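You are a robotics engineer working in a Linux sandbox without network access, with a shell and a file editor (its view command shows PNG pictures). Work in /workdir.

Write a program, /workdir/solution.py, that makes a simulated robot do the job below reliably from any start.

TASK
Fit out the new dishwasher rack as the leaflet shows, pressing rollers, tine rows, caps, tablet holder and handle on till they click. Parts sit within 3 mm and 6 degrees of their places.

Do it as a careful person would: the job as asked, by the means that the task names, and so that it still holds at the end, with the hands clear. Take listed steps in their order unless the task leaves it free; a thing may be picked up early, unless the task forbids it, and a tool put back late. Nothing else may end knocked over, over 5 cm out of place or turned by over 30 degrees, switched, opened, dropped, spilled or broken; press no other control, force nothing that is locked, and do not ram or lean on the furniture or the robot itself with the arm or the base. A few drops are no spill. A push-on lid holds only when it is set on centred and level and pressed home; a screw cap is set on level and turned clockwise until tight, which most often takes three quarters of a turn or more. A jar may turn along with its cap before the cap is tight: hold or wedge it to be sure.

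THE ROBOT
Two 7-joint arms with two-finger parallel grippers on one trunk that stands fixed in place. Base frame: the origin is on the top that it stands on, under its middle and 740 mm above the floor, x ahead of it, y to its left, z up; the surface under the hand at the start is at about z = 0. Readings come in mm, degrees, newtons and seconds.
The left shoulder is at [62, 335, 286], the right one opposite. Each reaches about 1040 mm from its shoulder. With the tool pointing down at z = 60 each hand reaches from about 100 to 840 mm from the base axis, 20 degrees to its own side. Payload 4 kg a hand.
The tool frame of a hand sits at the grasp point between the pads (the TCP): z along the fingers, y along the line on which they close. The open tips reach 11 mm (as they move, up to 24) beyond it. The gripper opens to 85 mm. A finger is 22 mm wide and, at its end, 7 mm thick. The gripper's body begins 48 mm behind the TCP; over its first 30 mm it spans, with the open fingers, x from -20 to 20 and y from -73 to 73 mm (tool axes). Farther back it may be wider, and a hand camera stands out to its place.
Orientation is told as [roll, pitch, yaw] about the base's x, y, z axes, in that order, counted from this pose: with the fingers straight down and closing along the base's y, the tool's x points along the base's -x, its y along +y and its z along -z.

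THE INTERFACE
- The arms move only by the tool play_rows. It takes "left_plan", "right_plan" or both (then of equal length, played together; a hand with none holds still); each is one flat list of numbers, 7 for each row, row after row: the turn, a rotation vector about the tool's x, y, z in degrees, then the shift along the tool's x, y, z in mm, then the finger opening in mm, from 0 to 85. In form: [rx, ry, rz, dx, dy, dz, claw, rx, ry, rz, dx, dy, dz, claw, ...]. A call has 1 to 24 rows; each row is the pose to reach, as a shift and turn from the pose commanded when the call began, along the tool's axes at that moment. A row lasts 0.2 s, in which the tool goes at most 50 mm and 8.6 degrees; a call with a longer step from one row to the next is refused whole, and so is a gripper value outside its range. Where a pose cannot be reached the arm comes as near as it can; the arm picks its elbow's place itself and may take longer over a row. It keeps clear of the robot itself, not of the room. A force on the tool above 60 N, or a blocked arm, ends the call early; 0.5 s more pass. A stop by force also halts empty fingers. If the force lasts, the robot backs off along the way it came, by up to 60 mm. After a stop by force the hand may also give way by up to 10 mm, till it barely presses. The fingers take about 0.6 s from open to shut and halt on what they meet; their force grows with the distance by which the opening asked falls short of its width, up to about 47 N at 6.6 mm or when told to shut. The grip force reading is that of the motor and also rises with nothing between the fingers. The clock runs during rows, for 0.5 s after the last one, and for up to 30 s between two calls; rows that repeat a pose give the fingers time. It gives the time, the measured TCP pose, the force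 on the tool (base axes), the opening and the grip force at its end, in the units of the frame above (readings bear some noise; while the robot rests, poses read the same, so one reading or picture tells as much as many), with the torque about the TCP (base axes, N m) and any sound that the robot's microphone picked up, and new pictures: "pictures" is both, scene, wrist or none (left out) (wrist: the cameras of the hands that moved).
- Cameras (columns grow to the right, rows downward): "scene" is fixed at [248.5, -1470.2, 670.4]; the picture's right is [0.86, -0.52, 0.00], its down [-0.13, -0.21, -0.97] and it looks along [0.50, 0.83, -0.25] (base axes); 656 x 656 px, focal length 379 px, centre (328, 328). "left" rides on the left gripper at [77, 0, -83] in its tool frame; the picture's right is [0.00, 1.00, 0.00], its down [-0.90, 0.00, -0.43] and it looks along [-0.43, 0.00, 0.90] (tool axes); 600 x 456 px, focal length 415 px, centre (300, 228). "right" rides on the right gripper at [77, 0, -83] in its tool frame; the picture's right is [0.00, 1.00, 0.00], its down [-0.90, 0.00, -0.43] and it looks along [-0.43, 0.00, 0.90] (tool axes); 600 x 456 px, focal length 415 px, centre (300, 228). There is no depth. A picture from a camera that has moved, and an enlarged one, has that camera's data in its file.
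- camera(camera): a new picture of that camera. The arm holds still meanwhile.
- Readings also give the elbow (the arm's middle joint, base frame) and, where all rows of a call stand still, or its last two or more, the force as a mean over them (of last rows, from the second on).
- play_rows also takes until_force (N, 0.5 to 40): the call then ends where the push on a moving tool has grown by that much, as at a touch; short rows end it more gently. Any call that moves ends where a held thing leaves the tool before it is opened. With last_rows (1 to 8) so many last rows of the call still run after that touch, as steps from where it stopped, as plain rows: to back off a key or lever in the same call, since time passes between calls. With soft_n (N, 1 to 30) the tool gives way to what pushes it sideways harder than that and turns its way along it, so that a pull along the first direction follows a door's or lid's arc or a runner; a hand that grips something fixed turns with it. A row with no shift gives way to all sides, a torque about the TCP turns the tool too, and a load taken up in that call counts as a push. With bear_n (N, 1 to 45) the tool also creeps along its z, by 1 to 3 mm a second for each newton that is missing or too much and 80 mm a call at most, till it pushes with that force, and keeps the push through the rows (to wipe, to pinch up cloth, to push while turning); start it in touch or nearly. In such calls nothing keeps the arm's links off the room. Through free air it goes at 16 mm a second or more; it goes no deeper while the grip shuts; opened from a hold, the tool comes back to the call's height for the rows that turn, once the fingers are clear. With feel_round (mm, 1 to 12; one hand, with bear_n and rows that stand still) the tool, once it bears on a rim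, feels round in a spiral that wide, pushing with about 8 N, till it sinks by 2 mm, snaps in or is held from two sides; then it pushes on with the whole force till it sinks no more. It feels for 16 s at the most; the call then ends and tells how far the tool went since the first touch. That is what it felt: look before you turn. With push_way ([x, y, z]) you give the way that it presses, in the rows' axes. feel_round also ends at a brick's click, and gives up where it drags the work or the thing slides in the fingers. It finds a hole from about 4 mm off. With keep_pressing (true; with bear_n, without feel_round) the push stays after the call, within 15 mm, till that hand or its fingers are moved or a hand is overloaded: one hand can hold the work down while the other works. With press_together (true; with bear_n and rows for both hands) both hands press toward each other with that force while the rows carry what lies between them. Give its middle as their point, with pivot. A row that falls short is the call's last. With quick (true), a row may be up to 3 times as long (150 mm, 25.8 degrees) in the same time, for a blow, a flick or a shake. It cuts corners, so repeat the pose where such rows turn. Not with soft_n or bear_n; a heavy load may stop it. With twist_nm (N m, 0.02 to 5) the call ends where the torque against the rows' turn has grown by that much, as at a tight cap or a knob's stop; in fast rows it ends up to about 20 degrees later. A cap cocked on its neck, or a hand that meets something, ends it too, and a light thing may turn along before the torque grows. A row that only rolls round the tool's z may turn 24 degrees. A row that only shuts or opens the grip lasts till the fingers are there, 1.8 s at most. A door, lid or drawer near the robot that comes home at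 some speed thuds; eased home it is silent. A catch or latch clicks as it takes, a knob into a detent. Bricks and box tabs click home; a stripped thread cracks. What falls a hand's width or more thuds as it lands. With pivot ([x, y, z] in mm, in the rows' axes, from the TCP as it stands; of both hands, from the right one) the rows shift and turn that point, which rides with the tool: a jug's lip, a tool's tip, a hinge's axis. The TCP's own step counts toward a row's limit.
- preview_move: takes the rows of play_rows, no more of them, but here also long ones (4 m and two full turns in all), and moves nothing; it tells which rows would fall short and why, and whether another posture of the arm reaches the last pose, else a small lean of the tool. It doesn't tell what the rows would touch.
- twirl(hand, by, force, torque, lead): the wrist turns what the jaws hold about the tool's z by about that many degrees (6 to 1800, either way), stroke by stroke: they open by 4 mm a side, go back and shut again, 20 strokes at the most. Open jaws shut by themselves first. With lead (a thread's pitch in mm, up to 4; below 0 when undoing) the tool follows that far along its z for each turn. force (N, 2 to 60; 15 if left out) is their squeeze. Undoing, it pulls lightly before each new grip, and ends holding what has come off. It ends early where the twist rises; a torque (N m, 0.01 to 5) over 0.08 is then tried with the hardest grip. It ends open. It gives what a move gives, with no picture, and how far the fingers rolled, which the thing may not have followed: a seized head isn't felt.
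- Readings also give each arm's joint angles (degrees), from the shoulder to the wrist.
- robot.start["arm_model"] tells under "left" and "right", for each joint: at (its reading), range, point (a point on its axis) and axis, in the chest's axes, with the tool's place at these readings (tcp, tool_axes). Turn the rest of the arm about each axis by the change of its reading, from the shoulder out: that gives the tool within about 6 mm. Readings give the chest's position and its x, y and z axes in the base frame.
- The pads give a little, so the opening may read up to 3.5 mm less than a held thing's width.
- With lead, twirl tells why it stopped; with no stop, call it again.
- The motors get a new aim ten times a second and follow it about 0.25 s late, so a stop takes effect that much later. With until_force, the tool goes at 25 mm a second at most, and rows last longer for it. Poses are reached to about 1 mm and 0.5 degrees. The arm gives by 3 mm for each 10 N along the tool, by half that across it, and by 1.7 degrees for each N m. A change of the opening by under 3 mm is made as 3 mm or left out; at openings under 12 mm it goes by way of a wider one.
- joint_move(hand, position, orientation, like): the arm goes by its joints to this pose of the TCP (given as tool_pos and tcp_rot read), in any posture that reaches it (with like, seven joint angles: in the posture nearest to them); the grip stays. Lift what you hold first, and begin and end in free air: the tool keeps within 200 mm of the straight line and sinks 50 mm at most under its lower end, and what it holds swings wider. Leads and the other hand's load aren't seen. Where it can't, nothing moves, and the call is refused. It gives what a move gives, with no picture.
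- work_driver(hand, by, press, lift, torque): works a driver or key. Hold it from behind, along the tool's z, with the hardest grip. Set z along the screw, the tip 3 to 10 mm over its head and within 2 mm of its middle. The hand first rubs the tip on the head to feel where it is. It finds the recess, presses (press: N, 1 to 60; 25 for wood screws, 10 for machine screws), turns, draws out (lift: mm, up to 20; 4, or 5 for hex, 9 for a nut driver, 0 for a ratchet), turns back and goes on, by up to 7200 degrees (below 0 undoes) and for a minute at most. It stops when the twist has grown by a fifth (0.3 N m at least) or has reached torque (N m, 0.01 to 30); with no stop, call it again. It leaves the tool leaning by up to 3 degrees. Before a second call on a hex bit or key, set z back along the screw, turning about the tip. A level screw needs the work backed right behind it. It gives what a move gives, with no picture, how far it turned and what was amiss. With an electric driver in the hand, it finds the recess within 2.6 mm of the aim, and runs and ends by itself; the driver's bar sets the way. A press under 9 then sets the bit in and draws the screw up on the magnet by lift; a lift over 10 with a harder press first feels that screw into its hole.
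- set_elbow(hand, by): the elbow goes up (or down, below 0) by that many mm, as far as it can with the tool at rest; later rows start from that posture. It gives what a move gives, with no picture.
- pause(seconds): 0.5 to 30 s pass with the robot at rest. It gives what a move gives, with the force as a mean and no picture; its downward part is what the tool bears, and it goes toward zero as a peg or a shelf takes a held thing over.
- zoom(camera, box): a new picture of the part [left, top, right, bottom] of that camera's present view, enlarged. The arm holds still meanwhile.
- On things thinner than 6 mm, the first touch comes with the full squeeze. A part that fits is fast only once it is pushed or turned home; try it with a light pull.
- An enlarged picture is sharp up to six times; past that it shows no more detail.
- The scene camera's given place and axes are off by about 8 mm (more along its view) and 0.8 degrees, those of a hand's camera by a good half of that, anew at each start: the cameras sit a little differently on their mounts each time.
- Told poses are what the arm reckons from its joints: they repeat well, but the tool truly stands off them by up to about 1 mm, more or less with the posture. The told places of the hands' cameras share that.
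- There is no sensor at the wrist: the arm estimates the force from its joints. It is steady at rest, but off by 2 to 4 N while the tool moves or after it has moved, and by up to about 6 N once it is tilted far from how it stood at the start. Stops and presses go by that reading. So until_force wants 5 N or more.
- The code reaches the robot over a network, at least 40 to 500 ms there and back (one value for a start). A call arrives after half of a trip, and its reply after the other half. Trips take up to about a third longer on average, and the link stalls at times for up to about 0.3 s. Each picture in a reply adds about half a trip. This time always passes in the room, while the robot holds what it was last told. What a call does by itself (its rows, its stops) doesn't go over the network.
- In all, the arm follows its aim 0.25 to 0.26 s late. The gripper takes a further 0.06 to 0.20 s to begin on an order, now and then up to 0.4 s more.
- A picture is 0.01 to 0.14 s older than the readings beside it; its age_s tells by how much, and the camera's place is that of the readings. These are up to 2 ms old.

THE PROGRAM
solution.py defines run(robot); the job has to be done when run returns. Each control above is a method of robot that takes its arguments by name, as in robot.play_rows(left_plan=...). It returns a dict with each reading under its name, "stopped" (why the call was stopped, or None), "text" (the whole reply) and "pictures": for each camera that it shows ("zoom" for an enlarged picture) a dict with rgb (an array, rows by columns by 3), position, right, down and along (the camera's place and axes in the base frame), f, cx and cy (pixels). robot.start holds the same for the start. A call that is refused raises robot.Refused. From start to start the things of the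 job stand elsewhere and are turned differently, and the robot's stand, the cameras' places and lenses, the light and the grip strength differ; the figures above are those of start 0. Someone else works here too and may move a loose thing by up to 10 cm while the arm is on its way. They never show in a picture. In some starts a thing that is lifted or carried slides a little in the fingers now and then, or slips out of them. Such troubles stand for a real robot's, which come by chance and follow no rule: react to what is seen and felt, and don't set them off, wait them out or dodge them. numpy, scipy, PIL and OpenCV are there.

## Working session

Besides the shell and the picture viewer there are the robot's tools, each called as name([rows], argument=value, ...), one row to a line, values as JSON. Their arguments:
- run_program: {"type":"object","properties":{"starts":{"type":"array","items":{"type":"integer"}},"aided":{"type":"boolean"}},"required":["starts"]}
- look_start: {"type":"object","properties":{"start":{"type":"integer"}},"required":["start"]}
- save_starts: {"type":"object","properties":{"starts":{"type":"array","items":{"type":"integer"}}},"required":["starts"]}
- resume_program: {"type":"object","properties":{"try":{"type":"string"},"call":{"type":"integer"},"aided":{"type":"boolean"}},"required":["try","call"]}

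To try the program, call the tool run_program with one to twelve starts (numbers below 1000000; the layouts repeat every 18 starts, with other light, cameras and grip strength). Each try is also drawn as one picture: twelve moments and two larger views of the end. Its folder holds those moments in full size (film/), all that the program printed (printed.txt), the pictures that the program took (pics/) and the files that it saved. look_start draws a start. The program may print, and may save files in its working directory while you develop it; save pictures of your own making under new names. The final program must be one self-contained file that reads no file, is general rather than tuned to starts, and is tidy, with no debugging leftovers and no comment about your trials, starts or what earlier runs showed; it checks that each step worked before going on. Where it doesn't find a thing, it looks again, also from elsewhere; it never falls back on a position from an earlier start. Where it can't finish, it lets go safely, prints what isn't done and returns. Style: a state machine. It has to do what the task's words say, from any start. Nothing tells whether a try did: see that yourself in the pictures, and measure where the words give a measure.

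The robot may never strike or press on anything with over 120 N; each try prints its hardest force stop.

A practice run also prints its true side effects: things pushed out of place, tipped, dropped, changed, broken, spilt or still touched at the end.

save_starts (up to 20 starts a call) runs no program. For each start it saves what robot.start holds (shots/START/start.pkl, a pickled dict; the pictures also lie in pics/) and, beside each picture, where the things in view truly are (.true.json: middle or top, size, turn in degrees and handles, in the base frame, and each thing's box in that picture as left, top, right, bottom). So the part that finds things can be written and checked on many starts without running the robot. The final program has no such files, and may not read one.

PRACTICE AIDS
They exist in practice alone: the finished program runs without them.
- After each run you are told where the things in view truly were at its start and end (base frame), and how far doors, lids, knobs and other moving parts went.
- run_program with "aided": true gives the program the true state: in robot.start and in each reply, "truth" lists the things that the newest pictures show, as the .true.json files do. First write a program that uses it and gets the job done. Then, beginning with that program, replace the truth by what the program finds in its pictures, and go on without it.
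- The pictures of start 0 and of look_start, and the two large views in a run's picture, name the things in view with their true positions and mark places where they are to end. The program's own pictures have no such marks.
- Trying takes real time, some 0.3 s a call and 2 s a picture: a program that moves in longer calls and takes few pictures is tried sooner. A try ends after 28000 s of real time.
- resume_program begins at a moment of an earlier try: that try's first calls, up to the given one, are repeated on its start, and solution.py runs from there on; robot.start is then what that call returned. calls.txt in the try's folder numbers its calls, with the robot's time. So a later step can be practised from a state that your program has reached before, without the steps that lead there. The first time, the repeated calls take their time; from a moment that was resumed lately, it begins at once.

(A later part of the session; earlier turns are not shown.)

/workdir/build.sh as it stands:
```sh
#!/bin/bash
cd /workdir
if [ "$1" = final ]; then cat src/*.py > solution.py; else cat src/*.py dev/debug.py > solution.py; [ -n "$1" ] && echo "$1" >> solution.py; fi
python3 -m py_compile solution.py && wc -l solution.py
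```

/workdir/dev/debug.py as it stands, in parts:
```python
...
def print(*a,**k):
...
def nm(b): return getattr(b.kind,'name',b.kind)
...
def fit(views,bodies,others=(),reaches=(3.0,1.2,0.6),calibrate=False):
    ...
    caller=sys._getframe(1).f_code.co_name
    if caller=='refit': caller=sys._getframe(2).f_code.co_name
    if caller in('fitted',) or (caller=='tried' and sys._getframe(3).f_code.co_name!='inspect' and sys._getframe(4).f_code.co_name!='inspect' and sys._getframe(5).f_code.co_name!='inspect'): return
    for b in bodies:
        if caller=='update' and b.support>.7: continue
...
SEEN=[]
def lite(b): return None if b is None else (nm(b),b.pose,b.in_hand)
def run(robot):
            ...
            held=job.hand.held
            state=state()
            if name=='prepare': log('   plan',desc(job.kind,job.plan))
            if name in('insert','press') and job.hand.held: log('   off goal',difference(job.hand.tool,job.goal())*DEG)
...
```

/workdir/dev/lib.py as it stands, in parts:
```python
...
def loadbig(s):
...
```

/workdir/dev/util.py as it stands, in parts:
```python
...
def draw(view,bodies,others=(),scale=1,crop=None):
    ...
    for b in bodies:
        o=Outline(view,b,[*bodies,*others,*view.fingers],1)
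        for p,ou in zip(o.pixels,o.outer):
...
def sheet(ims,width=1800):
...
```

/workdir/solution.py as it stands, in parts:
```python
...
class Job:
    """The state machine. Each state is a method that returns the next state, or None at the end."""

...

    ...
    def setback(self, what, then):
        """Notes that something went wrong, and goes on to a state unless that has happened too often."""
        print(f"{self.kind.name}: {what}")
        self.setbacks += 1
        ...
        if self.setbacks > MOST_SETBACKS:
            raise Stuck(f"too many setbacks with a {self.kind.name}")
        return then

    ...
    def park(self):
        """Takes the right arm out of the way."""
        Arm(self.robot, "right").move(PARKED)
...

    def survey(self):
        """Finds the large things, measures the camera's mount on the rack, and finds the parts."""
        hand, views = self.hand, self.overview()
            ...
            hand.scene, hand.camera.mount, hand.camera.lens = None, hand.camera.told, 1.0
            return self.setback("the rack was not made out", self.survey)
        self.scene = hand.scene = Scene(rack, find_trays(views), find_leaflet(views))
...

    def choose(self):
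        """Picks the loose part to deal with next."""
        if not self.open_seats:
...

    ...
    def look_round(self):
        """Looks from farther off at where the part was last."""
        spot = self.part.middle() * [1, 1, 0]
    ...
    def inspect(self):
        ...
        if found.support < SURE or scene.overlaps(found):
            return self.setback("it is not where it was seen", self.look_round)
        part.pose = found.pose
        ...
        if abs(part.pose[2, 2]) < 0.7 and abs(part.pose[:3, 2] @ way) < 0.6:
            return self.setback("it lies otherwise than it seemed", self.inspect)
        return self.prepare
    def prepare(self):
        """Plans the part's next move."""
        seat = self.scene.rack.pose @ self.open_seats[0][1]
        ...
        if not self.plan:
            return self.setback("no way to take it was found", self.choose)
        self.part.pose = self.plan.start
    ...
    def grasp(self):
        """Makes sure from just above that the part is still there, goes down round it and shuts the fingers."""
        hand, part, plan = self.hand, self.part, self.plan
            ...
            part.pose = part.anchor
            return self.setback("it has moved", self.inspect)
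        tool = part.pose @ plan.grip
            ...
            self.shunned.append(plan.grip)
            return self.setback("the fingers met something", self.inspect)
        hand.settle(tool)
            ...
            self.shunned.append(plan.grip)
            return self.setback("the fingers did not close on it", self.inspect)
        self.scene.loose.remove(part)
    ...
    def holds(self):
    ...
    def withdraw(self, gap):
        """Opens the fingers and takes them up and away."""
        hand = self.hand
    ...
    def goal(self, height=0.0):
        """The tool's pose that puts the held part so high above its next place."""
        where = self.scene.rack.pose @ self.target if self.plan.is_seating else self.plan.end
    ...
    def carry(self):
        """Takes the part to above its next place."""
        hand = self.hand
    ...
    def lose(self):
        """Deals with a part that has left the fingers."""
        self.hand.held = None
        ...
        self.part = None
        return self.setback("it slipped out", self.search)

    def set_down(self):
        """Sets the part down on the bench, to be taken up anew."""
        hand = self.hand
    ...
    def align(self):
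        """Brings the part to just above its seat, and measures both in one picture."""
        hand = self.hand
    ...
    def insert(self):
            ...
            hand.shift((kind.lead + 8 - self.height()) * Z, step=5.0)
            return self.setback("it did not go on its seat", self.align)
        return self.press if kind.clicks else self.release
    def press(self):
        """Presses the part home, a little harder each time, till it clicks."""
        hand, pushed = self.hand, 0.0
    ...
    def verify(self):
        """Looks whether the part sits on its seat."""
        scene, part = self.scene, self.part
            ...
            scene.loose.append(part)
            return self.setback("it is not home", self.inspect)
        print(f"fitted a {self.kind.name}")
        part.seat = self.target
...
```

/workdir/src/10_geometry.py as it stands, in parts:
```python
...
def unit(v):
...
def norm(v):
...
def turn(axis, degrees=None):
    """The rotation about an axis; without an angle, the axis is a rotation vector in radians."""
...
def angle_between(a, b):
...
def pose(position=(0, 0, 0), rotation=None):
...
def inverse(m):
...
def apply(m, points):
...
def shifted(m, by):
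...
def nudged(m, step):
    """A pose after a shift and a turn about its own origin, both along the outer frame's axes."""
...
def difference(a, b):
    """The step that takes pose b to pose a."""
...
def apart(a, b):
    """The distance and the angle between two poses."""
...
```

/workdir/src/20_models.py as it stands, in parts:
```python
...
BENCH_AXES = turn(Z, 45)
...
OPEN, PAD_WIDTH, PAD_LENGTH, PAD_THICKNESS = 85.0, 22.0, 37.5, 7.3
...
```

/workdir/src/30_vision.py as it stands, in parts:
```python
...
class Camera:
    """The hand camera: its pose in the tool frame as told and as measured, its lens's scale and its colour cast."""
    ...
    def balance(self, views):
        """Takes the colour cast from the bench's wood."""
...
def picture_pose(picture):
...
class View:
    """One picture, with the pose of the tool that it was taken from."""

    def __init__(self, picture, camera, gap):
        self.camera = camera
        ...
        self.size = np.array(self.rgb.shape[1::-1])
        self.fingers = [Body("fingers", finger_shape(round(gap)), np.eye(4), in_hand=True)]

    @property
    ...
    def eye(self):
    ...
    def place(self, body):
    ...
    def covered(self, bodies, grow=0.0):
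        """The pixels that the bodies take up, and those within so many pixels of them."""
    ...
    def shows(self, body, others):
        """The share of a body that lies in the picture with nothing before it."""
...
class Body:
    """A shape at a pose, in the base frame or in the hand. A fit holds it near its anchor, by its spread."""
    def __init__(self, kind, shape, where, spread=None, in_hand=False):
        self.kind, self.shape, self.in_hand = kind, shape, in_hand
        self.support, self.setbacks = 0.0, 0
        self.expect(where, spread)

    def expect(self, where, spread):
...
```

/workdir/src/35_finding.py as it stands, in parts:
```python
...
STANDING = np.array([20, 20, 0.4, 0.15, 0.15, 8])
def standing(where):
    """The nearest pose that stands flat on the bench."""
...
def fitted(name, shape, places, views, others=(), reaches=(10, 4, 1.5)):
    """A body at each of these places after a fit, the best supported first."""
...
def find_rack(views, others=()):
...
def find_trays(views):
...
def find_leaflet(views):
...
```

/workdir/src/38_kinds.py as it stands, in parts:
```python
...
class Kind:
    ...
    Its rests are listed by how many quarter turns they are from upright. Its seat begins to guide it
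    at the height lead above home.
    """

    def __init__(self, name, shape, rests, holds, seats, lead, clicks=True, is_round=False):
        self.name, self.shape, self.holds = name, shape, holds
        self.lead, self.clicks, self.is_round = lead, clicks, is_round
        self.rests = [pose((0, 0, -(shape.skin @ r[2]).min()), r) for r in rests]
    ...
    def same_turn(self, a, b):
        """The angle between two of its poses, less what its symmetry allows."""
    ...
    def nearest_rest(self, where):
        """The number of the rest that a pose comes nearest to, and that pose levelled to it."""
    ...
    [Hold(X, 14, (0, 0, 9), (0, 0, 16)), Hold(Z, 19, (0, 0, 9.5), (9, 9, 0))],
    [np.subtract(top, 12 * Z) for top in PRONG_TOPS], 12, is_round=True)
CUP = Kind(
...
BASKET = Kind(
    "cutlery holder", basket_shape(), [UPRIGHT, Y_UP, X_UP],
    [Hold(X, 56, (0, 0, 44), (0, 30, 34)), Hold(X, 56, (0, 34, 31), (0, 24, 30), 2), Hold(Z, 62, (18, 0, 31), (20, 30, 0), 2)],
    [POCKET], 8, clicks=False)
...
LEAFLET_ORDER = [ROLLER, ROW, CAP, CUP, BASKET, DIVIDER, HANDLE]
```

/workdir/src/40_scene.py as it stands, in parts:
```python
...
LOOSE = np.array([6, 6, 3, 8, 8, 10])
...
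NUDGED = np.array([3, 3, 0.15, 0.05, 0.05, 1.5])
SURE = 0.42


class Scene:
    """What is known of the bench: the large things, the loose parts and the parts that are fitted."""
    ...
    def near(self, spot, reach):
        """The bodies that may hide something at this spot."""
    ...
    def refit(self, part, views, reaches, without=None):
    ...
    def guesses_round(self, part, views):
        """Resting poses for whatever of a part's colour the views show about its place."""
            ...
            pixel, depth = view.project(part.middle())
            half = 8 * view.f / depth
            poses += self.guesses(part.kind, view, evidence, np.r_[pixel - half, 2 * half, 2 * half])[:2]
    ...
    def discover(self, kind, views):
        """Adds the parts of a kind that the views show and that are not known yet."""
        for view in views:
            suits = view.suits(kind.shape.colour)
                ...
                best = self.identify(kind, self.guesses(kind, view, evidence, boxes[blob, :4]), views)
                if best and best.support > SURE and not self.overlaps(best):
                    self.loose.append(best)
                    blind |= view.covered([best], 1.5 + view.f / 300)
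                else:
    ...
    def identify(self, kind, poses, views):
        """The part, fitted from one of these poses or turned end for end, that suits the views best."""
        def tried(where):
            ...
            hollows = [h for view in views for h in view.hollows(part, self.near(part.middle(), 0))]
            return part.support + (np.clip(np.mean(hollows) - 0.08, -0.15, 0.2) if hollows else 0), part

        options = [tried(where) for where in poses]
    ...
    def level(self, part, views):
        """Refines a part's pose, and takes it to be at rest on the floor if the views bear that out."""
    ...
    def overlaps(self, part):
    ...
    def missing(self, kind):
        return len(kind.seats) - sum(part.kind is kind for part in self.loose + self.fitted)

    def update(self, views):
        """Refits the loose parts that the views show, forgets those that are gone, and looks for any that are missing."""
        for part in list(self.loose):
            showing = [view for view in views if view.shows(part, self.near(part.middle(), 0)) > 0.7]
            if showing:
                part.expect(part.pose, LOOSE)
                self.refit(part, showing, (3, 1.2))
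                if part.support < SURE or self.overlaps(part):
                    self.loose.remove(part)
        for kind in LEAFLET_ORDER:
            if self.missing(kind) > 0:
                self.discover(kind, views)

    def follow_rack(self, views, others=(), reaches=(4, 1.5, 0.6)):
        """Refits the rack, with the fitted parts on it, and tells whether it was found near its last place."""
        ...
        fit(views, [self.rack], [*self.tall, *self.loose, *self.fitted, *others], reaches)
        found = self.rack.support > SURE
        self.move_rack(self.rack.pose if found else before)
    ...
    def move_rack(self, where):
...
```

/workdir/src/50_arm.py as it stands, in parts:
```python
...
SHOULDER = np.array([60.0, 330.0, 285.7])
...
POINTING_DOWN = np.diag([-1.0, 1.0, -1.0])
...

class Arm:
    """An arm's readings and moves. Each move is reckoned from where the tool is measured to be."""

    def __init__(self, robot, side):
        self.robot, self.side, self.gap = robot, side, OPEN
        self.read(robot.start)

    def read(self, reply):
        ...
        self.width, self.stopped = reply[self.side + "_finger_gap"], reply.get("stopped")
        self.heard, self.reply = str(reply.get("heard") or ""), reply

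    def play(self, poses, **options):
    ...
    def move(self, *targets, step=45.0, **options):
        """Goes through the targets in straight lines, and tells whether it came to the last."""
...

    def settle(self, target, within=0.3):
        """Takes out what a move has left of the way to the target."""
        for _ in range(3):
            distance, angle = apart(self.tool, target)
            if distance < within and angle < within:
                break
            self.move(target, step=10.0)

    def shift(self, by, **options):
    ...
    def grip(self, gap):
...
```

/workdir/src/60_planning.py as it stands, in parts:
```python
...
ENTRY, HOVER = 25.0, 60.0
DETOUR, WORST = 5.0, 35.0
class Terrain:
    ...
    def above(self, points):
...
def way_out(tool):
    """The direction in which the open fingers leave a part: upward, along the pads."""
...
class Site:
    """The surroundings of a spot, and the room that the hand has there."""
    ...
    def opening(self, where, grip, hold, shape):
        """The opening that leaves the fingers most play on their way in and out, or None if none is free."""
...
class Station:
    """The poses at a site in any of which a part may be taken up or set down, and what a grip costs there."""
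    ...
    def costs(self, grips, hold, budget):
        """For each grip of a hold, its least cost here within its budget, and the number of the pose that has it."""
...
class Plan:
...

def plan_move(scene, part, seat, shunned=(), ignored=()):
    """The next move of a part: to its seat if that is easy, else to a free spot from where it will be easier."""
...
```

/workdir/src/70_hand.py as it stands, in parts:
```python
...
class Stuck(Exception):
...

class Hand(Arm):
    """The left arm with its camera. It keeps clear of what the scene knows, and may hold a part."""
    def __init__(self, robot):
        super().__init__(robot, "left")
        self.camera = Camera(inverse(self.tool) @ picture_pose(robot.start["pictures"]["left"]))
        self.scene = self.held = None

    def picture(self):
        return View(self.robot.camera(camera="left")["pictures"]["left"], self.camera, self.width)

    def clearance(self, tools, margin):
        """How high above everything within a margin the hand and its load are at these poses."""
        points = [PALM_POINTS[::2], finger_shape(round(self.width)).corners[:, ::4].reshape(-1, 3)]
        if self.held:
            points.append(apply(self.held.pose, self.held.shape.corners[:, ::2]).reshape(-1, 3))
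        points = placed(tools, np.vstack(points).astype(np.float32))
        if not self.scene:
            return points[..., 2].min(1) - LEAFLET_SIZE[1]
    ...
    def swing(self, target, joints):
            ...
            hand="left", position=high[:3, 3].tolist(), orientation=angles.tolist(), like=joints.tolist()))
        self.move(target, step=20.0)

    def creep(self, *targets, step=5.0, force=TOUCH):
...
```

```bash
cd /workdir && cat > dev/sub.py <<'EOF'
def sub(f,a,b,n=1):
    f='/workdir/'+f if '/' in f else __import__('glob').glob('/workdir/src/'+f+'*')[0]
    s=open(f).read(); assert s.count(a)==n,(f,a,s.count(a)); open(f,'w').write(s.replace(a,b))
EOF
sed -i 's/view\.fingers/view.foreground/g; s/self\.fingers/self.foreground/g' src/*.py dev/util.py dev/h1.py
python3 - <<'EOF'
exec(open('dev/sub.py').read())
sub('30','''    """One picture, with the pose of the tool that it was taken from."""

    def __init__(self, picture, camera, gap):''','''    """One picture, with the pose of the tool that it was taken from, and the fingers and their load in front."""

    def __init__(self, picture, camera, gap, held=None):''')
sub('30','''np.eye(4), in_hand=True)]
''','''np.eye(4), in_hand=True)] + ([held] if held else [])
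''')
sub('30','''        self.support, self.setbacks = 0.0, 0
''','''        self.support, self.is_sure, self.setbacks, self.seat = 0.0, False, 0, None
''')
sub('40','SURE = 0.42\n','SURE, FAINT, GONE = 0.66, 0.45, 0.33\n')
sub('40','''                if best and best.support > SURE and not self.overlaps(best):
                    self.loose.append(best)
''','''                if best and best.support > FAINT and not self.overlaps(best):
                    best.is_sure = best.support > SURE
                    self.loose.append(best)
''')
sub('40','''            return part.support + (np.clip(np.mean(hollows) - 0.08, -0.15, 0.2) if hollows else 0), part
''','''            hollow = np.clip(np.mean(hollows) - 0.08, -0.15, 0.2) if hollows else 0
            return part.support + hollow - kind.topples * (part.pose[2, 2] < -0.7), part
''')
sub('40','''        return len(kind.seats) - sum(part.kind is kind for part in self.loose + self.fitted)
''','''        return len(kind.seats) - sum(part.kind is kind and part.is_sure for part in self.loose + self.fitted)
''')
sub('40','''    def update(self, views):
        """Refits the loose parts that the views show, forgets those that are gone, and looks for any that are missing."""
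        for part in list(self.loose):
            showing = [view for view in views if view.shows(part, self.near(part.middle(), 0)) > 0.7]
            if showing:
                part.expect(part.pose, LOOSE)
                self.refit(part, showing, (3, 1.2))
                if part.support < SURE or self.overlaps(part):
                    self.loose.remove(part)
''','''    def update(self, views, spared=None):
        """Refits the loose parts that the views show, forgets those that are gone, and looks for any that are missing."""
        for part in sorted(self.loose, key=lambda part: part.is_sure):
            showing = [view for view in views if view.shows(part, self.near(part.middle(), 0)) > 0.7]
            if showing and part is not spared:
                part.expect(part.pose, LOOSE)
                self.refit(part, showing, (3, 1.2))
                if part.support < (GONE if part.is_sure else FAINT) or self.overlaps(part):
                    self.loose.remove(part)
                part.is_sure = part.support > (FAINT if part.is_sure else SURE)
''')
sub('40','''    def follow_rack(self, views, others=(), reaches=(4, 1.5, 0.6)):''','''    def follow_rack(self, views, reaches=(4, 1.5, 0.6), others=()):''')
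sub('40','found = self.rack.support > SURE','found = self.rack.support > FAINT')
sub('38','''    at the height lead above home.
    """

    def __init__(self, name, shape, rests, holds, seats, lead, clicks=True, is_round=False):''','''    at the height lead above home, and topples tells how unlikely it is to be found upside down.
    """

    def __init__(self, name, shape, rests, holds, seats, lead, clicks=True, is_round=False, topples=0.15):''')
sub('38','self.lead, self.clicks, self.is_round = lead, clicks, is_round','self.lead, self.clicks, self.is_round, self.topples = lead, clicks, is_round, topples')
sub('38','12, is_round=True)','12, is_round=True, topples=0.0)')
sub('50','''class Arm:
    """An arm's readings''','''class Arm:
    """An arm's readings''')
sub('50','''        self.robot, self.side, self.gap = robot, side, OPEN
''','''        self.robot, self.side, self.gap, self.heard = robot, side, OPEN, ""
''')
sub('50','''        self.heard, self.reply = str(reply.get("heard") or ""), reply
''','''        self.heard += str(reply.get("heard") or "")
''')
sub('50','''    def settle(self, target, within=0.3):
        """Takes out what a move has left of the way to the target."""
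        for _ in range(3):
            distance, angle = apart(self.tool, target)
            if distance < within and angle < within:
                break
            self.move(target, step=10.0)
''','''    def settle(self, target):
        """Takes out what a move has left of the way to the target; so short a move tends to overshoot."""
        for _ in range(2):
            if max(apart(self.tool, target)) > 0.4:
                self.move(nudged(self.tool, 0.55 * difference(target, self.tool)), step=10.0)
''')
sub('60','''def plan_move(''','''def plan_onward(scene, part, hold, grip, seat=None):
    """A plan for a part that is held already: to its seat if one is given and can be reached, else to a free spot."""
    kind, bodies = part.kind, scene.bodies()
    stations = [] if seat is None else [Station(Site(bodies, seat[:3, 3]), seat @ kind.spins)]
    for spot in free_spots(scene, part, 3):
        site = Site(bodies, spot)
        stations += [resting_station(site, kind, rest, spot, range(0, 360, 15), DETOUR * (number + 2))
                     for number, rest in enumerate(kind.rests)]
    options = [(*station.costs(grip[None], hold, np.inf), station) for station in stations]
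    (cost,), (index,), station = min(options, key=lambda option: option[0][0], default=([np.inf], [0], None))
    if not np.isfinite(cost):
        return None
    gap = station.site.opening(station.poses[index], grip, hold, kind.shape) or hold.gap
    plan = Plan(cost, hold, grip, None, station.poses[index], (gap, gap))
    plan.is_seating = seat is not None and station is stations[0]
    return plan


def plan_move(''')
sub('70','''class Hand(Arm):''','''class Slipped(Exception):
    """The part has left the fingers."""


class Hand(Arm):''')
sub('70','''        super().__init__(robot, "left")
        self.camera = Camera(inverse(self.tool) @ picture_pose(robot.start["pictures"]["left"]))
        self.scene = self.held = None

    def picture(self):
        return View(self.robot.camera(camera="left")["pictures"]["left"], self.camera, self.width)
''','''        self.scene = self.held = None
        super().__init__(robot, "left")
        self.camera = Camera(inverse(self.tool) @ picture_pose(robot.start["pictures"]["left"]))

    def read(self, reply):
        super().read(reply)
        if self.held and self.width < self.gap + 1.0:
            raise Slipped

    def picture(self):
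        return View(self.robot.camera(camera="left")["pictures"]["left"], self.camera, self.width, self.held)
''')
sub('70','''        self.move(target, step=20.0)
''','''        self.creep(target)
''')
EOF
cat > src/80_job.py <<'EOF'


# ---------------------------------------------------------------- the job

PARKED = pose((450, -330, 300), turn(Z, -90) @ POINTING_DOWN)
ALONG, ACROSS = BENCH_AXES[:, 0], BENCH_AXES[:, 1]
STEADY = np.array([0.7, 0.7, 0.3, 1, 1, 1.5])
GRIPPED = np.array([0.5, 0.3, 0.5, 0.7, 2, 1.5])
SLID = np.array([4, 0.5, 4, 3, 12, 6])
SEATED = np.array([1, 1, 1.5, 2, 2, 2])
PROBES = [np.zeros(3)] + [1.7 * turn(Z, angle) @ X for angle in (0, 180, 60, 240, 120, 300)]
MOST_PRESS, MOST_SETBACKS = 50.0, 12


class Job:
    """The state machine. Each state is a method that returns the next state, or None at the end."""

    def __init__(self, robot):
        self.robot, self.hand = robot, Hand(robot)
        self.open_seats = [(kind, seat) for kind in LEAFLET_ORDER for seat in kind.seats]
        self.scene = self.part = self.plan = self.target = None
        self.setbacks, self.searches, self.shunned = 0, 0, []

    # ------------------------------------------------------------ helpers

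    @property
    def kind(self):
        return self.open_seats[0][0]

    def seat(self):
        return self.scene.rack.pose @ self.open_seats[0][1]

    def setback(self, what, then):
        """Notes that something went wrong, and goes on to a state unless that has happened too often."""
        print(f"{self.kind.name}: {what}")
        self.setbacks += 1
        if self.part:
            self.part.setbacks += 1
        if self.setbacks > MOST_SETBACKS:
            raise Stuck(f"too many setbacks with a {self.kind.name}")
        return then

    def overview(self, distance=500, spacing=240, lanes=(-120,), lean=0.0):
        """Pictures that cover the bench."""
        spots = [BENCH_AXES @ (along, across, 0) for k, across in enumerate(lanes)
                 for along in np.arange(970, 200, -spacing)[::(-1) ** k]]
        return [self.hand.look(spot, lean * ACROSS - Z, distance, -ALONG) for spot in spots]

    def close_views(self, part):
        """Pictures of a part from both its broad sides, or from both its ends if it lies."""
        axis = 2 if abs(part.pose[2, 2]) < 0.7 else int(part.shape.size[:2].argmin())
        way, distance = unit(part.pose[:3, axis] * [1, 1, 0]), 185 + 0.6 * part.shape.reach
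        return way, [self.hand.look(part.middle(), side * 0.8 * way - Z, distance, part=part) for side in (-1, 1)]

    def adopt(self, plan):
        self.plan, self.target = plan, inverse(self.scene.rack.pose) @ plan.end

    def goal(self, height=0.0):
        """The tool's pose that puts the held part so high above its next place."""
        where = self.scene.rack.pose @ self.target if self.plan.is_seating else self.plan.end
        return shifted(where @ inverse(self.hand.held.pose), height * Z)

    def height(self):
        return self.hand.tool[2, 3] - self.goal()[2, 3]

    def withdraw(self, gap):
        """Opens the fingers and takes them up and away."""
        hand = self.hand
        hand.held = None
        hand.grip(gap)
        clear = shifted(hand.tool, ENTRY * way_out(hand.tool))
        hand.move(clear, step=8.0)
        hand.move(hand.above(clear, HOVER - ENTRY), step=25.0)
        hand.grip(OPEN)

    def has_slid(self, view):
        """Measures how the part sits in the fingers, and tells whether that has changed."""
        held, before = self.hand.held, self.hand.held.anchor

        def tried(where, spread, reaches):
            held.expect(where, spread)
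            fit([view], [held], (), reaches)
            return held.support, held.pose

        steady, loosened = tried(before, GRIPPED, (1.5, 0.6)), tried(before, SLID, (6, 3, 1.2, 0.6))
        if loosened[0] < SURE and steady[0] < FAINT:
            middle, down = apply(before, held.shape.middle), -self.hand.tool[2, :3] * [1, 0, 1]
            starts = [pose(middle + sunk * down, turn(Y, angle)) @ pose(-middle) @ before
                      for sunk in (0, 6, 12) for angle in (-25, 0, 25)]
            loosened = max((tried(where, SLID, (6, 3, 1.2, 0.6)) for where in starts), key=lambda found: found[0])
        slid = loosened[0] > max(steady[0] + 0.1, FAINT)
        held.support, held.pose = loosened if slid else steady
        held.anchor = held.pose if slid else before
        return slid

    def is_home(self, part, views):
        """Fits a part to the views near its seat, and tells whether it is seen there."""
        part.expect(self.scene.rack.pose @ part.seat, SEATED)
        self.scene.refit(part, views, (3, 1.2, 0.6))
        return part.support > GONE and apart(part.pose, part.anchor)[0] < 2.8 and part.kind.same_turn(part.pose, part.anchor) < 5

    # ------------------------------------------------------------ states: finding things

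    def park(self):
        """Takes the right arm out of the way."""
        Arm(self.robot, "right").move(PARKED)
        return self.survey

    def survey(self):
        """Finds the large things, measures the camera's mount on the rack, and finds the parts."""
        hand, views = self.hand, self.overview(lean=0.1 * (self.setbacks % 3))
        hand.camera.balance(views)
        rack = find_rack(views)
        hand.scene = Scene(rack, [], find_leaflet(views))
        spot = rack.pose[:3, 3] + 20 * Z
        closer = [hand.look(spot, toward - Z, distance, down) for toward, distance, down in (
            (0.5 * ALONG, 380, -ACROSS), (0.5 * ACROSS, 380, ACROSS), (-0.45 * ALONG, 380, -ALONG), (0.3 * ACROSS, 260, -ACROSS))]
        rack.expect(standing(rack.pose), STANDING)
        fit(views + closer, [rack], (), (18, 10, 5, 2.5, 1.2, 0.6), calibrate=True)
        if rack.support < SURE:
            hand.scene, hand.camera.mount, hand.camera.lens = None, hand.camera.told, 1.0
            return self.setback("the rack was not made out", self.survey)
        self.scene = hand.scene = Scene(rack, find_trays(views), find_leaflet(views))
        self.scene.update(views)
        return self.choose

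    def choose(self):
        """Picks the loose part to deal with next."""
        if not self.open_seats:
            return self.check
        parts = [part for part in self.scene.loose if part.kind is self.kind]
        if not parts:
            return self.search
        self.part = min(parts, key=lambda part: (
            part.setbacks // 2, not part.is_sure, part.kind.nearest_rest(part.pose)[0], norm(part.middle() - SHOULDER)))
        return self.inspect

    def search(self):
        """Looks over the whole bench again, each time from elsewhere."""
        ways = [(500, 240, (-120,), 0.0), (340, 150, (-220, 0), 0.0), (400, 190, (-120, 120), 0.4), (300, 130, (-230, -60), -0.3)]
        self.part, self.searches = None, self.searches + 1
        self.scene.update(self.overview(*ways[(self.searches - 1) % len(ways)]))
        if self.searches > 2 * len(ways):
            raise Stuck(f"no {self.kind.name} was found")
        return self.choose

    def look_round(self):
        """Looks from farther off at where the part was last."""
        spot = self.part.middle() * [1, 1, 0]
        self.scene.update([self.hand.look(spot, side * 0.25 * ALONG - Z, 360) for side in (-1, 1)])
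        return self.choose

    def find_rack_again(self):
        """Finds the rack after it has been moved."""
        scene, spot = self.scene, self.scene.rack.pose[:3, 3]
        views = [self.hand.look(spot + side * 60 * ALONG, 0.2 * ACROSS - Z, 430, side * ALONG) for side in (-1, 1)]
        rack = find_rack(views, scene.tall)
        if rack.support > FAINT:
            scene.move_rack(standing(rack.pose))
            scene.follow_rack(views)
        scene.update(views)
        return self.setback("the rack was not where it had been", self.replan if self.hand.held else self.choose)

    def inspect(self):
        """Looks closely at the part from two sides."""
        part, scene = self.part, self.scene
        way, views = self.close_views(part)
        scene.loose.remove(part)
        found = scene.identify(self.kind, [part.pose, *scene.guesses_round(part, views)], views)
        if found.support < FAINT or scene.overlaps(found):
            return self.setback("it is not where it was seen", self.look_round) if part.is_sure else self.look_round
        part.pose, part.is_sure = found.pose, True
        scene.loose.append(part)
        scene.update(views, part)
        scene.level(part, views)
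        if abs(part.pose[2, 2]) < 0.7 and abs(part.pose[:3, 2] @ way) < 0.6:
            return self.setback("it lies otherwise than it seemed", self.inspect)
        return self.prepare

    # ------------------------------------------------------------ states: moving a part

    def prepare(self):
        """Plans the part's next move."""
        plan = plan_move(self.scene, self.part, self.seat(), self.shunned)
        if not plan:
            self.part.setbacks += 1
            return self.setback("no way to take it was found", self.choose)
        self.part.pose = plan.start
        self.adopt(plan)
        return self.grasp

    def grasp(self):
        """Makes sure from just above that the part is still there, goes down round it and shuts the fingers."""
        hand, part, plan = self.hand, self.part, self.plan
        tool = part.pose @ plan.grip
        hand.travel(hand.above(shifted(tool, ENTRY * way_out(tool)), HOVER - ENTRY))
        part.expect(part.pose, STEADY)
        self.scene.refit(part, [hand.picture()], (2.5, 1.2, 0.6))
        if part.support < FAINT or apart(part.pose, part.anchor)[0] > 2.5:
            part.pose = part.anchor
            return self.miss("it has moved")
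        tool = part.pose @ plan.grip
        hand.grip(plan.start_gap)
        hand.creep(shifted(tool, ENTRY * way_out(tool)))
        hand.creep(tool, step=4.0)
        if apart(hand.tool, tool)[0] > 2.5:
            self.withdraw(plan.start_gap)
            return self.miss("the fingers met something")
        hand.settle(tool)
        hand.grip(plan.hold.width - (4 if self.kind is BASKET else 9))
        if not -3.0 < hand.width - plan.hold.width < 2.0:
            self.withdraw(plan.start_gap)
            return self.miss("the fingers did not close on it")
        self.scene.loose.remove(part)
        hand.held = Body(part.kind, part.shape, inverse(plan.grip), GRIPPED, in_hand=True)
        hand.creep(shifted(hand.tool, 15 * Z), force=15.0)
        return self.carry

    def miss(self, what):
        self.shunned.append(self.plan.grip)
        return self.setback(what, self.inspect)

    def carry(self):
        """Takes the part to above its next place."""
        hand = self.hand
        hand.travel(hand.above(self.goal(), self.kind.lead + 25))
        view = hand.picture()
        if self.has_slid(view):
            return self.setback("it slid in the fingers", self.replan)
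        if not self.plan.is_seating:
            return self.set_down
        if hand.held.support < GONE:
            return self.setback("it is not seen in the fingers", self.put_aside)
        return self.align if self.scene.follow_rack([view]) else self.find_rack_again

    def replan(self, to_seat=True):
        """Plans anew for the part as it is held now."""
        seat = self.seat() if to_seat else None
        plan = plan_onward(self.scene, self.part, self.plan.hold, inverse(self.hand.held.pose), seat)
        if plan:
            self.adopt(plan)
        elif self.plan.is_seating:
            self.plan.is_seating, self.plan.end = False, self.part.pose
        return self.carry

    def put_aside(self):
        self.shunned.append(self.plan.grip)
        return self.replan(to_seat=False)

    def lose(self):
        """Deals with a part that has left the fingers."""
        hand = self.hand
        self.part.pose = hand.tool @ hand.held.pose
        self.withdraw(hand.gap)
        return self.setback("it slipped out", self.look_round)

    def set_down(self):
        """Sets the part down on the bench, to be taken up anew."""
        hand = self.hand
        hand.creep(self.goal(6))
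        hand.creep(self.goal(0.3 if hand.held.support > FAINT else -3), step=1.5)
        self.part.pose = hand.tool @ hand.held.pose
        self.scene.loose.append(self.part)
        self.withdraw(self.plan.end_gap)
        return self.inspect

    # ------------------------------------------------------------ states: fitting a part

    def align(self):
        """Brings the part to just above its seat, and measures both in one picture."""
        hand = self.hand
        hand.creep(self.goal(self.kind.lead + 8))
        view = hand.picture()
        if self.has_slid(view) or self.height() > self.kind.lead + 14:
            hand.move(hand.above(hand.tool, 20), step=10.0)
            return self.setback("it could not be brought to its seat", self.replan)
        self.scene.follow_rack([view], (2, 0.6))
        return self.insert

    def insert(self):
        """Lowers the part on to its seat till it touches, and feels round for the seat if that is too soon."""
        hand, kind = self.hand, self.kind
        hand.heard = ""
        for probe in PROBES:
            hand.move(shifted(self.goal(kind.lead + 3), probe), step=5.0)
            hand.settle(shifted(self.goal(kind.lead + 3), probe))
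            hand.creep(shifted(self.goal(-3), probe), step=max(1.5, kind.lead / 16))
            if self.height() < 5:
                return self.press if kind.clicks else self.release
            hand.shift(max(kind.lead + 3 - self.height(), 3) * Z, step=5.0)
        hand.move(hand.above(hand.tool, 20), step=10.0)
        return self.setback("it did not go on its seat", self.put_aside)

    def press(self):
        """Presses the part home, a little harder each time, till it clicks."""
        hand, pushed = self.hand, 0.0
        give = 0.15 * (Z + hand.tool[2, 2] * hand.tool[:3, 2])
        while "snap" not in hand.heard and hand.force[2] < MOST_PRESS and pushed < 120:
            hand.shift(-6 * give)
            pushed += 6
        hand.shift(max(hand.force[2] - 3, 0) * 1.2 * give)
        return self.release

    def release(self):
        self.withdraw(self.plan.end_gap)
        return self.verify

    def verify(self):
        """Looks whether the part sits on its seat."""
        scene, part, view = self.scene, self.part, self.hand.picture()
        part.seat, part.pose = self.target, scene.rack.pose @ self.target
        scene.follow_rack([view], (2, 0.6), [part])
        clicked = "snap" in self.hand.heard or not self.kind.clicks
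        if not (clicked and (self.is_home(part, [view]) or self.is_home(part, self.close_views(part)[1]))):
            scene.loose.append(part)
            return self.miss("it is not home")
        print(f"fitted a {self.kind.name}")
        scene.fitted.append(part)
        self.open_seats.pop(0)
        self.setbacks, self.searches, self.shunned = 0, 0, []
        return self.choose

    # ------------------------------------------------------------ states: ending

    def check(self):
        """Looks whether all the parts still sit on the rack."""
        scene = self.scene
        views = [self.hand.look(scene.rack.pose[:3, 3] + 30 * Z, side * 0.3 * ALONG - Z, 330) for side in (-1, 1)]
        scene.follow_rack(views)
        for part in list(scene.fitted):
            if not (self.is_home(part, views) or self.is_home(part, self.close_views(part)[1])):
                print(f"a {part.kind.name} is no longer on its seat")
                scene.fitted.remove(part)
                self.open_seats.append((part.kind, part.seat))
        return self.choose if self.open_seats else self.finish

    def give_up(self):
        """Sets down what the hand holds."""
        if self.hand.held:
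            self.hand.move(self.hand.above(self.hand.tool, 20), step=10.0)
            self.put_aside()
            self.hand.travel(self.hand.above(self.goal(), 30))
            self.set_down()
        return self.finish

    def finish(self):
        """Takes the hand clear and tells what is left."""
        left = [kind.name for kind, _ in self.open_seats]
        print("not fitted: " + ", ".join(left) if left else "the rack is fitted out")
        self.hand.move(shifted(self.hand.tool, max(250 - self.hand.tool[2, 3], 0) * Z), step=25.0)

    def advance(self, state):
        """Runs a state and gives the next one, also when it breaks off."""
        try:
            return state()
        except Slipped:
            return self.finish if state == self.give_up else self.lose
        except (Stuck, self.robot.Refused) as reason:
            print(f"stopping: {reason}")
            return {self.give_up: self.finish, self.finish: None}.get(state, self.give_up)


def run(robot):
    job = Job(robot)
    state = job.park
    while state:
        state = job.advance(state)
EOF
python3 - <<'EOF'
exec(open('dev/sub.py').read())
sub('dev/debug.py','            state=state()\n','            state=job.advance(state)\n')
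sub('dev/debug.py',"def lite(b): return None if b is None else (nm(b),b.pose,b.in_hand)","def lite(b): return None if b is None else (nm(b),b.pose,b.in_hand)")
sub('dev/debug.py',"""    if caller=='refit': caller=sys._getframe(2).f_code.co_name
""","""    if caller=='refit': caller=sys._getframe(2).f_code.co_name
    if caller=='tried' and bodies[0].in_hand: caller='held'
""")
EOF
cat > dev/d3.py <<'EOF'
exec(open('/workdir/dev/lib.py').read())
NAME={'rack handle':'handle'}
for s in map(int,sys.argv[1:]):
    cam,V,T,rack,trays,leaf=loadbig(s); t0=time.time()
    S=Scene(rack,trays,leaf); out=''
    S.update(V[:4])
    for k in LEAFLET_ORDER:
        P=sorted([p for p in S.loose if p.kind is k],key=lambda p:-p.support); n=len(k.seats)
        out+=' %s:%s%s'%(k.name.split()[-1][:3],'%.2f'%P[n-1].support if len(P)>=n else 'MISS',''.join('/%.2f'%p.support for p in P[n:]))
    bad=[]
    for t in T:
        P=[p for p in S.loose if p.kind.name==NAME.get(t['name'],t['name'])]
        if not P: continue
        p=min(P,key=lambda p:norm(p.middle()-t['centre'])); e=p.middle()-t['centre']; tl=angle_between(p.pose[:3,2],Z)
        if norm(e)>4 or abs(tl-t['tilt'])>12: bad.append((t['name'][-4:],e.round().tolist(),round(tl),t['tilt']))
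    print(s,out,'t%.0f'%(time.time()-t0),bad,flush=True)
    pickle.dump([(p.kind.name,p.pose) for k in LEAFLET_ORDER for p in sorted([p for p in S.loose if p.kind is k],key=lambda p:-p.support)[:len(k.seats)]],open(f'/workdir/data/parts{s}.pkl','wb'))
EOF
export OMP_NUM_THREADS=1; (python3 dev/d3.py 0 1 2 3 4 5 6 7 8 > /tmp/a.txt 2>&1 &  python3 dev/d3.py 9 10 11 12 13 14 15 16 17 > /tmp/b.txt 2>&1; wait); cat /tmp/a.txt /tmp/b.txt; ./build.sh STOP=0
```

```text
0  cli:0.92/0.53 row:0.95 cap:0.94 hol:0.97 hol:0.92 div:0.95 han:0.95 t5 [('lder', [0.0, -0.0, 5.0], 2, 0)]
1  cli:0.93/0.52/0.48 row:MISS cap:0.93 hol:0.95 hol:0.95 div:0.95 han:0.83 t4 [('lder', [1.0, -1.0, 4.0], 3, 0), (' row', [-25.0, 33.0, -17.0], 92, 0), ('ndle', [-2.0, 2.0, 0.0], 4, 90)]
2  cli:0.90 row:0.95 cap:0.96 hol:0.95 hol:0.88 div:0.93 han:0.84 t4 [('lder', [-0.0, -0.0, 6.0], 3, 0)]
3  cli:0.95 row:0.80 cap:0.96 hol:0.96 hol:0.96 div:0.94 han:0.92 t4 [('ndle', [0.0, 1.0, -1.0], 104, 90)]
4  cli:0.92 row:0.92 cap:0.94 hol:0.97 hol:0.98 div:0.94 han:0.98 t4 []
5  cli:0.87/0.50/0.48/0.46 row:0.95 cap:0.95 hol:0.89 hol:0.89 div:0.95 han:0.89 t5 [('lder', [-1.0, -2.0, 6.0], 1, 0), ('ndle', [-1.0, 1.0, -1.0], 9, 90)]
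6  cli:0.90/0.48/0.46 row:MISS cap:0.95 hol:0.94 hol:0.76 div:0.95 han:0.92 t5 [('lder', [-1.0, -0.0, 4.0], 3, 0), (' row', [-38.0, 35.0, 1.0], 0, 0)]
7  cli:0.93/0.52/0.49 row:0.87 cap:0.94 hol:0.91 hol:0.98 div:0.93 han:0.86 t5 [('lder', [-1.0, -1.0, 5.0], 1, 0)]
8  cli:0.91/0.56 row:0.91 cap:0.95 hol:0.95 hol:0.93 div:0.95 han:0.96 t4 []
9  cli:0.89/0.53 row:0.85 cap:0.93 hol:0.93 hol:0.82 div:0.92 han:0.88 t4 []
10  cli:0.95 row:0.97 cap:0.94 hol:0.95 hol:0.91 div:0.96 han:0.93 t4 []
11  cli:0.86 row:0.88 cap:0.88 hol:0.95 hol:0.94 div:0.95 han:0.90 t5 [('lder', [0.0, -0.0, 6.0], 3, 0), ('ndle', [-1.0, 2.0, -5.0], 90, 90), (' cap', [-1.0, 1.0, -4.0], 89, 90)]
12  cli:0.83/0.54 row:0.92 cap:0.93 hol:0.96 hol:0.98 div:0.95 han:0.69 t4 [('ndle', [10.0, 12.0, 1.0], 88, 90)]
13  cli:0.86/0.48 row:0.95 cap:0.93 hol:0.96 hol:0.95 div:0.94 han:0.87 t5 [('lder', [1.0, -1.0, 4.0], 4, 0), ('clip', [-0.0, 1.0, -6.0], 14, 13)]
14  cli:0.87 row:0.94 cap:0.94 hol:0.82 hol:0.94 div:0.91 han:0.82 t4 [('lder', [0.0, -3.0, 6.0], 1, 0)]
15  cli:0.91/0.46 row:0.90 cap:0.82/0.47 hol:0.89 hol:0.91 div:0.93 han:0.96 t4 [('lder', [-1.0, -1.0, 6.0], 1, 0), (' cap', [-0.0, 0.0, -2.0], 22, 90), (' cap', [-2.0, -1.0, 0.0], 78, 90)]
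16  cli:0.94 row:0.93/0.62 cap:0.95/0.54/0.49 hol:0.64 hol:0.96 div:0.96 han:0.85 t5 [('lder', [-0.0, 1.0, 4.0], 4, 0)]
17  cli:0.89 row:0.85 cap:0.94/0.47 hol:0.96 hol:0.90 div:0.94 han:0.59 t5 [('lder', [0.0, -0.0, 4.0], 3, 0), ('ndle', [-4.0, 4.0, 1.0], 78, 0)]
2004 solution.py
```

```bash
cd /workdir && cat > dev/d4.py <<'EOF'
exec(open('/workdir/dev/lib.py').read())
ims=[]
for s in map(int,sys.argv[1:]):
    cam,V,T,rack,trays,leaf=loadbig(s); S=Scene(rack,trays,leaf); S.update(V[:4])
    ims+=[draw(V[0],S.loose,(),1,(130,70,530,400)),draw(V[3],S.loose,(),1,(100,40,500,370))]
cv2.imwrite('/tmp/s.png',sheet(ims,1600))
EOF
python3 dev/d4.py 1 6 12 17 && echo ok
```

```text
ok
```

View /tmp/s.png

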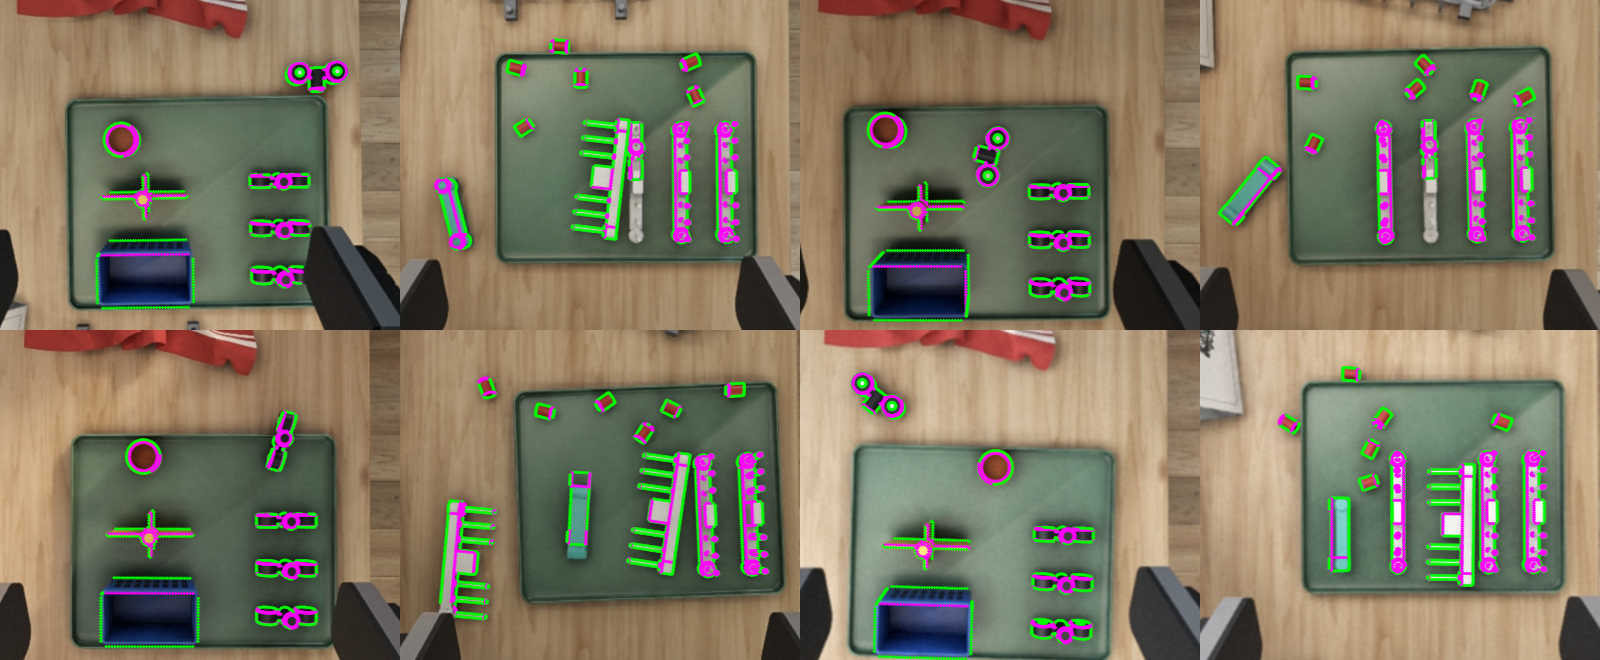

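```bash
cd /workdir && python3 - <<'EOF'
exec(open('dev/sub.py').read())
sub('40','''        """Adds the parts of a kind that the views show and that are not known yet."""
''','''        """Adds the parts of a kind that the views plainly show and that are not known yet; gives back doubtful finds."""
        doubtful = []
''')
sub('40','''                if best and best.support > FAINT and not self.overlaps(best):
                    best.is_sure = best.support > SURE
                    self.loose.append(best)
                    blind |= view.covered([best], 1.5 + view.f / 300)
                else:
                    tried |= labels == blob
''','''                if best and best.support > SURE and not self.overlaps(best):
                    best.is_sure = True
                    self.loose.append(best)
                    blind |= view.covered([best], 1.5 + view.f / 300)
                else:
                    doubtful += [best] if best and best.support > FAINT else []
                    tried |= labels == blob
        return doubtful
''')
sub('40','''        for part in sorted(self.loose, key=lambda part: part.is_sure):
''','''        for part in list(self.loose):
''')
sub('40','''        for kind in LEAFLET_ORDER:
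            if self.missing(kind) > 0:
                self.discover(kind, views)
''','''        doubtful = [part for part in self.loose if not part.is_sure]
        self.loose = [part for part in self.loose if part.is_sure]
        for kind in LEAFLET_ORDER:
            doubtful += self.discover(kind, views) if self.missing(kind) > 0 else []
        for part in sorted(doubtful, key=lambda part: -part.support):
            if self.missing(part.kind) > 0 and not self.overlaps(part):
                self.loose.append(part)
''')
sub('40','part.kind is kind and part.is_sure for part','part.kind is kind for part')
sub('40','half = 8 * view.f / depth','half = max(8, 0.45 * part.shape.reach) * view.f / depth')
EOF
export OMP_NUM_THREADS=1; (python3 dev/d3.py 1 6 > /tmp/a.txt 2>&1 &  python3 dev/d3.py 16 17 > /tmp/b.txt 2>&1; wait); cat /tmp/a.txt /tmp/b.txt; ./build.sh STOP=0
```

```text
1  cli:0.93 row:0.94 cap:0.93 hol:0.95 hol:0.95 div:0.95 han:0.83 t5 [('lder', [1.0, -1.0, 4.0], 3, 0), ('ndle', [-2.0, 2.0, 0.0], 4, 90)]
6  cli:0.90 row:0.92 cap:0.95 hol:0.94 hol:0.76 div:0.95 han:0.92 t5 [('lder', [-1.0, -0.0, 4.0], 3, 0)]
16  cli:0.94 row:0.93 cap:0.95 hol:0.64 hol:0.96 div:0.96 han:0.85 t5 [('lder', [-0.0, 1.0, 4.0], 4, 0)]
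17  cli:0.89 row:0.85 cap:0.94 hol:0.96 hol:0.90 div:0.94 han:0.86 t5 [('lder', [0.0, -0.0, 4.0], 3, 0)]
2011 solution.py
```

run_program(starts=[0,2], aided=true)

```text
start 0: the program ran to its end; ended at 305 s after 177 calls; force stops 1, the hardest at 60 N; side effects: none; picture: runs/016_start0/film.png
truly, at the start (base frame, mm): wire rack frame middle [461.0, 394.0, 44.0], turned 46.0 degrees; cutlery holder middle [663.0, 529.0, 35.0], turned 45.0 degrees; cutlery divider middle [722.0, 589.0, 45.0], turned 45.0 degrees; tine row middle [371.0, -10.0, 30.0], turned 45.0 degrees; tine row middle [334.0, 26.0, 30.0], turned 45.0 degrees; tine row middle [298.0, 63.0, 30.0], turned 45.0 degrees; tine row middle [260.0, 126.0, 12.0], turned -124.0 degrees; rack handle middle [167.0, 130.0, 13.0], turned -143.0 degrees; roller clip middle [764.0, 410.0, 21.0], turned 45.0 degrees; roller clip middle [802.0, 449.0, 21.0], turned 45.0 degrees; roller clip middle [841.0, 488.0, 21.0], turned 45.0 degrees; roller clip middle [945.0, 568.0, 9.0], turned -127.0 degrees; prong cap middle [435.0, 118.0, 11.0], turned 173.0 degrees; prong cap middle [298.0, 260.0, 11.0], turned -29.0 degrees; prong cap middle [447.0, 68.0, 11.0], turned -172.0 degrees; prong cap middle [522.0, 96.0, 7.0], turned -4.0 degrees
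truly, at the end (base frame, mm): wire rack frame middle [461.0, 394.0, 44.0], turned 45.0 degrees; cutlery holder middle [678.0, 489.0, 35.0], turned 50.0 degrees; cutlery divider middle [722.0, 589.0, 45.0], turned 45.0 degrees; tine row middle [371.0, -10.0, 30.0], turned 45.0 degrees; tine row middle [334.0, 26.0, 30.0], turned 45.0 degrees; tine row middle [298.0, 63.0, 30.0], turned 45.0 degrees; tine row middle [260.0, 126.0, 12.0], turned -124.0 degrees; rack handle middle [167.0, 130.0, 13.0], turned -143.0 degrees; roller clip middle [400.0, 241.0, 19.0], turned 45.0 degrees; roller clip middle [306.0, 334.0, 19.0], turned -134.0 degrees; roller clip middle [613.0, 458.0, 19.0], turned -135.0 degrees; roller clip middle [788.0, 489.0, 13.0], turned -32.0 degrees; parts tray middle [756.0, 538.0, 6.0], turned 45.0 degrees
fitted a roller clip
fitted a roller clip
fitted a roller clip
stopping: it found no way there; nothing moved
not fitted: roller clip, tine row, tine row, tine row, tine row, prong cap, prong cap, prong cap, prong cap, prong cap, prong cap, tablet holder, cutlery holder, cutlery divider, handle

start 2: the program ran to its end; ended at 2605 s after 1408 calls; force stops 0; side effects: none; picture: runs/016_start2/film.png
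truly, at the start (base frame, mm): wire rack frame middle [485.0, 359.0, 44.0], turned 44.0 degrees; cutlery holder middle [663.0, 529.0, 35.0], turned 45.0 degrees; cutlery divider middle [723.0, 588.0, 45.0], turned 45.0 degrees; tine row middle [364.0, -16.0, 30.0], turned 42.0 degrees; tine row middle [329.0, 23.0, 30.0], turned 42.0 degrees; tine row middle [295.0, 61.0, 30.0], turned 42.0 degrees; tine row middle [260.0, 100.0, 30.0], turned 42.0 degrees; rack handle middle [199.0, 131.0, 15.0], turned 42.0 degrees; roller clip middle [764.0, 410.0, 21.0], turned 45.0 degrees; roller clip middle [803.0, 449.0, 21.0], turned 45.0 degrees; roller clip middle [841.0, 488.0, 21.0], turned 45.0 degrees; roller clip middle [925.0, 597.0, 9.0], turned -96.0 degrees; prong cap middle [446.0, 64.0, 14.0], turned 42.0 degrees; prong cap middle [445.0, 106.0, 11.0], turned -60.0 degrees; prong cap middle [409.0, 147.0, 11.0], turned -63.0 degrees; prong cap middle [366.0, 151.0, 11.0], turned -99.0 degrees
truly, at the end (base frame, mm): wire rack frame middle [482.0, 358.0, 44.0], turned 44.0 degrees; cutlery holder middle [663.0, 529.0, 35.0], turned 45.0 degrees; cutlery divider middle [723.0, 588.0, 45.0], turned 45.0 degrees; tine row middle [403.0, 376.0, 36.0], turned 44.0 degrees; tine row middle [433.0, 345.0, 36.0], turned 44.0 degrees; tine row middle [464.0, 313.0, 36.0], turned 44.0 degrees; tine row middle [494.0, 281.0, 36.0], turned 44.0 degrees; rack handle middle [197.0, 125.0, 15.0], turned 45.0 degrees; roller clip middle [417.0, 207.0, 19.0], turned -136.0 degrees; roller clip middle [326.0, 302.0, 19.0], turned -137.0 degrees; roller clip middle [636.0, 417.0, 19.0], turned -137.0 degrees; roller clip middle [545.0, 513.0, 19.0], turned 43.0 degrees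; prong cap middle [392.0, 79.0, 11.0], turned -44.0 degrees; prong cap middle [419.0, 445.0, 87.0], turned -50.0 degrees; prong cap middle [370.0, 398.0, 87.0], turned 28.0 degrees; prong cap middle [395.0, 421.0, 87.0], turned 88.0 degrees
roller clip: it is not where it was seen
roller clip: it did not go on its seat
fitted a roller clip
fitted a roller clip
fitted a roller clip
roller clip: the fingers met something
roller clip: it slid in the fingers
roller clip: the fingers met something
fitted a roller clip
fitted a tine row
fitted a tine row
fitted a tine row
tine row: the fingers met something
tine row: the fingers met something
tine row: the fingers met something
tine row: the fingers met something
fitted a tine row
fitted a prong cap
prong cap: the fingers met something
prong cap: the fingers met something
prong cap: the fingers met something
fitted a prong cap
prong cap: the fingers met something
prong cap: the fingers met something
prong cap: the fingers met something
prong cap: the fingers met something
prong cap: it is not home
prong cap: it did not go on its seat
fitted a prong cap
prong cap: it did not go on its seat
fitted a prong cap
prong cap: it slid in the fingers
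prong cap: it did not go on its seat
prong cap: it did not go on its seat
fitted a prong cap
prong cap: it slid in the fingers
prong cap: it did not go on its seat
prong cap: it slid in the fingers
prong cap: it did not go on its seat
prong cap: the fingers met something
prong cap: the fingers met something
prong cap: the fingers met something
prong cap: the fingers met something
prong cap: the fingers met something
prong cap: the fingers met something
prong cap: the fingers met something
prong cap: the fingers met something
prong cap: it slid in the fingers
stopping: too many setbacks with a prong cap
not fitted: prong cap, tablet holder, cutlery holder, cutlery divider, handle
```

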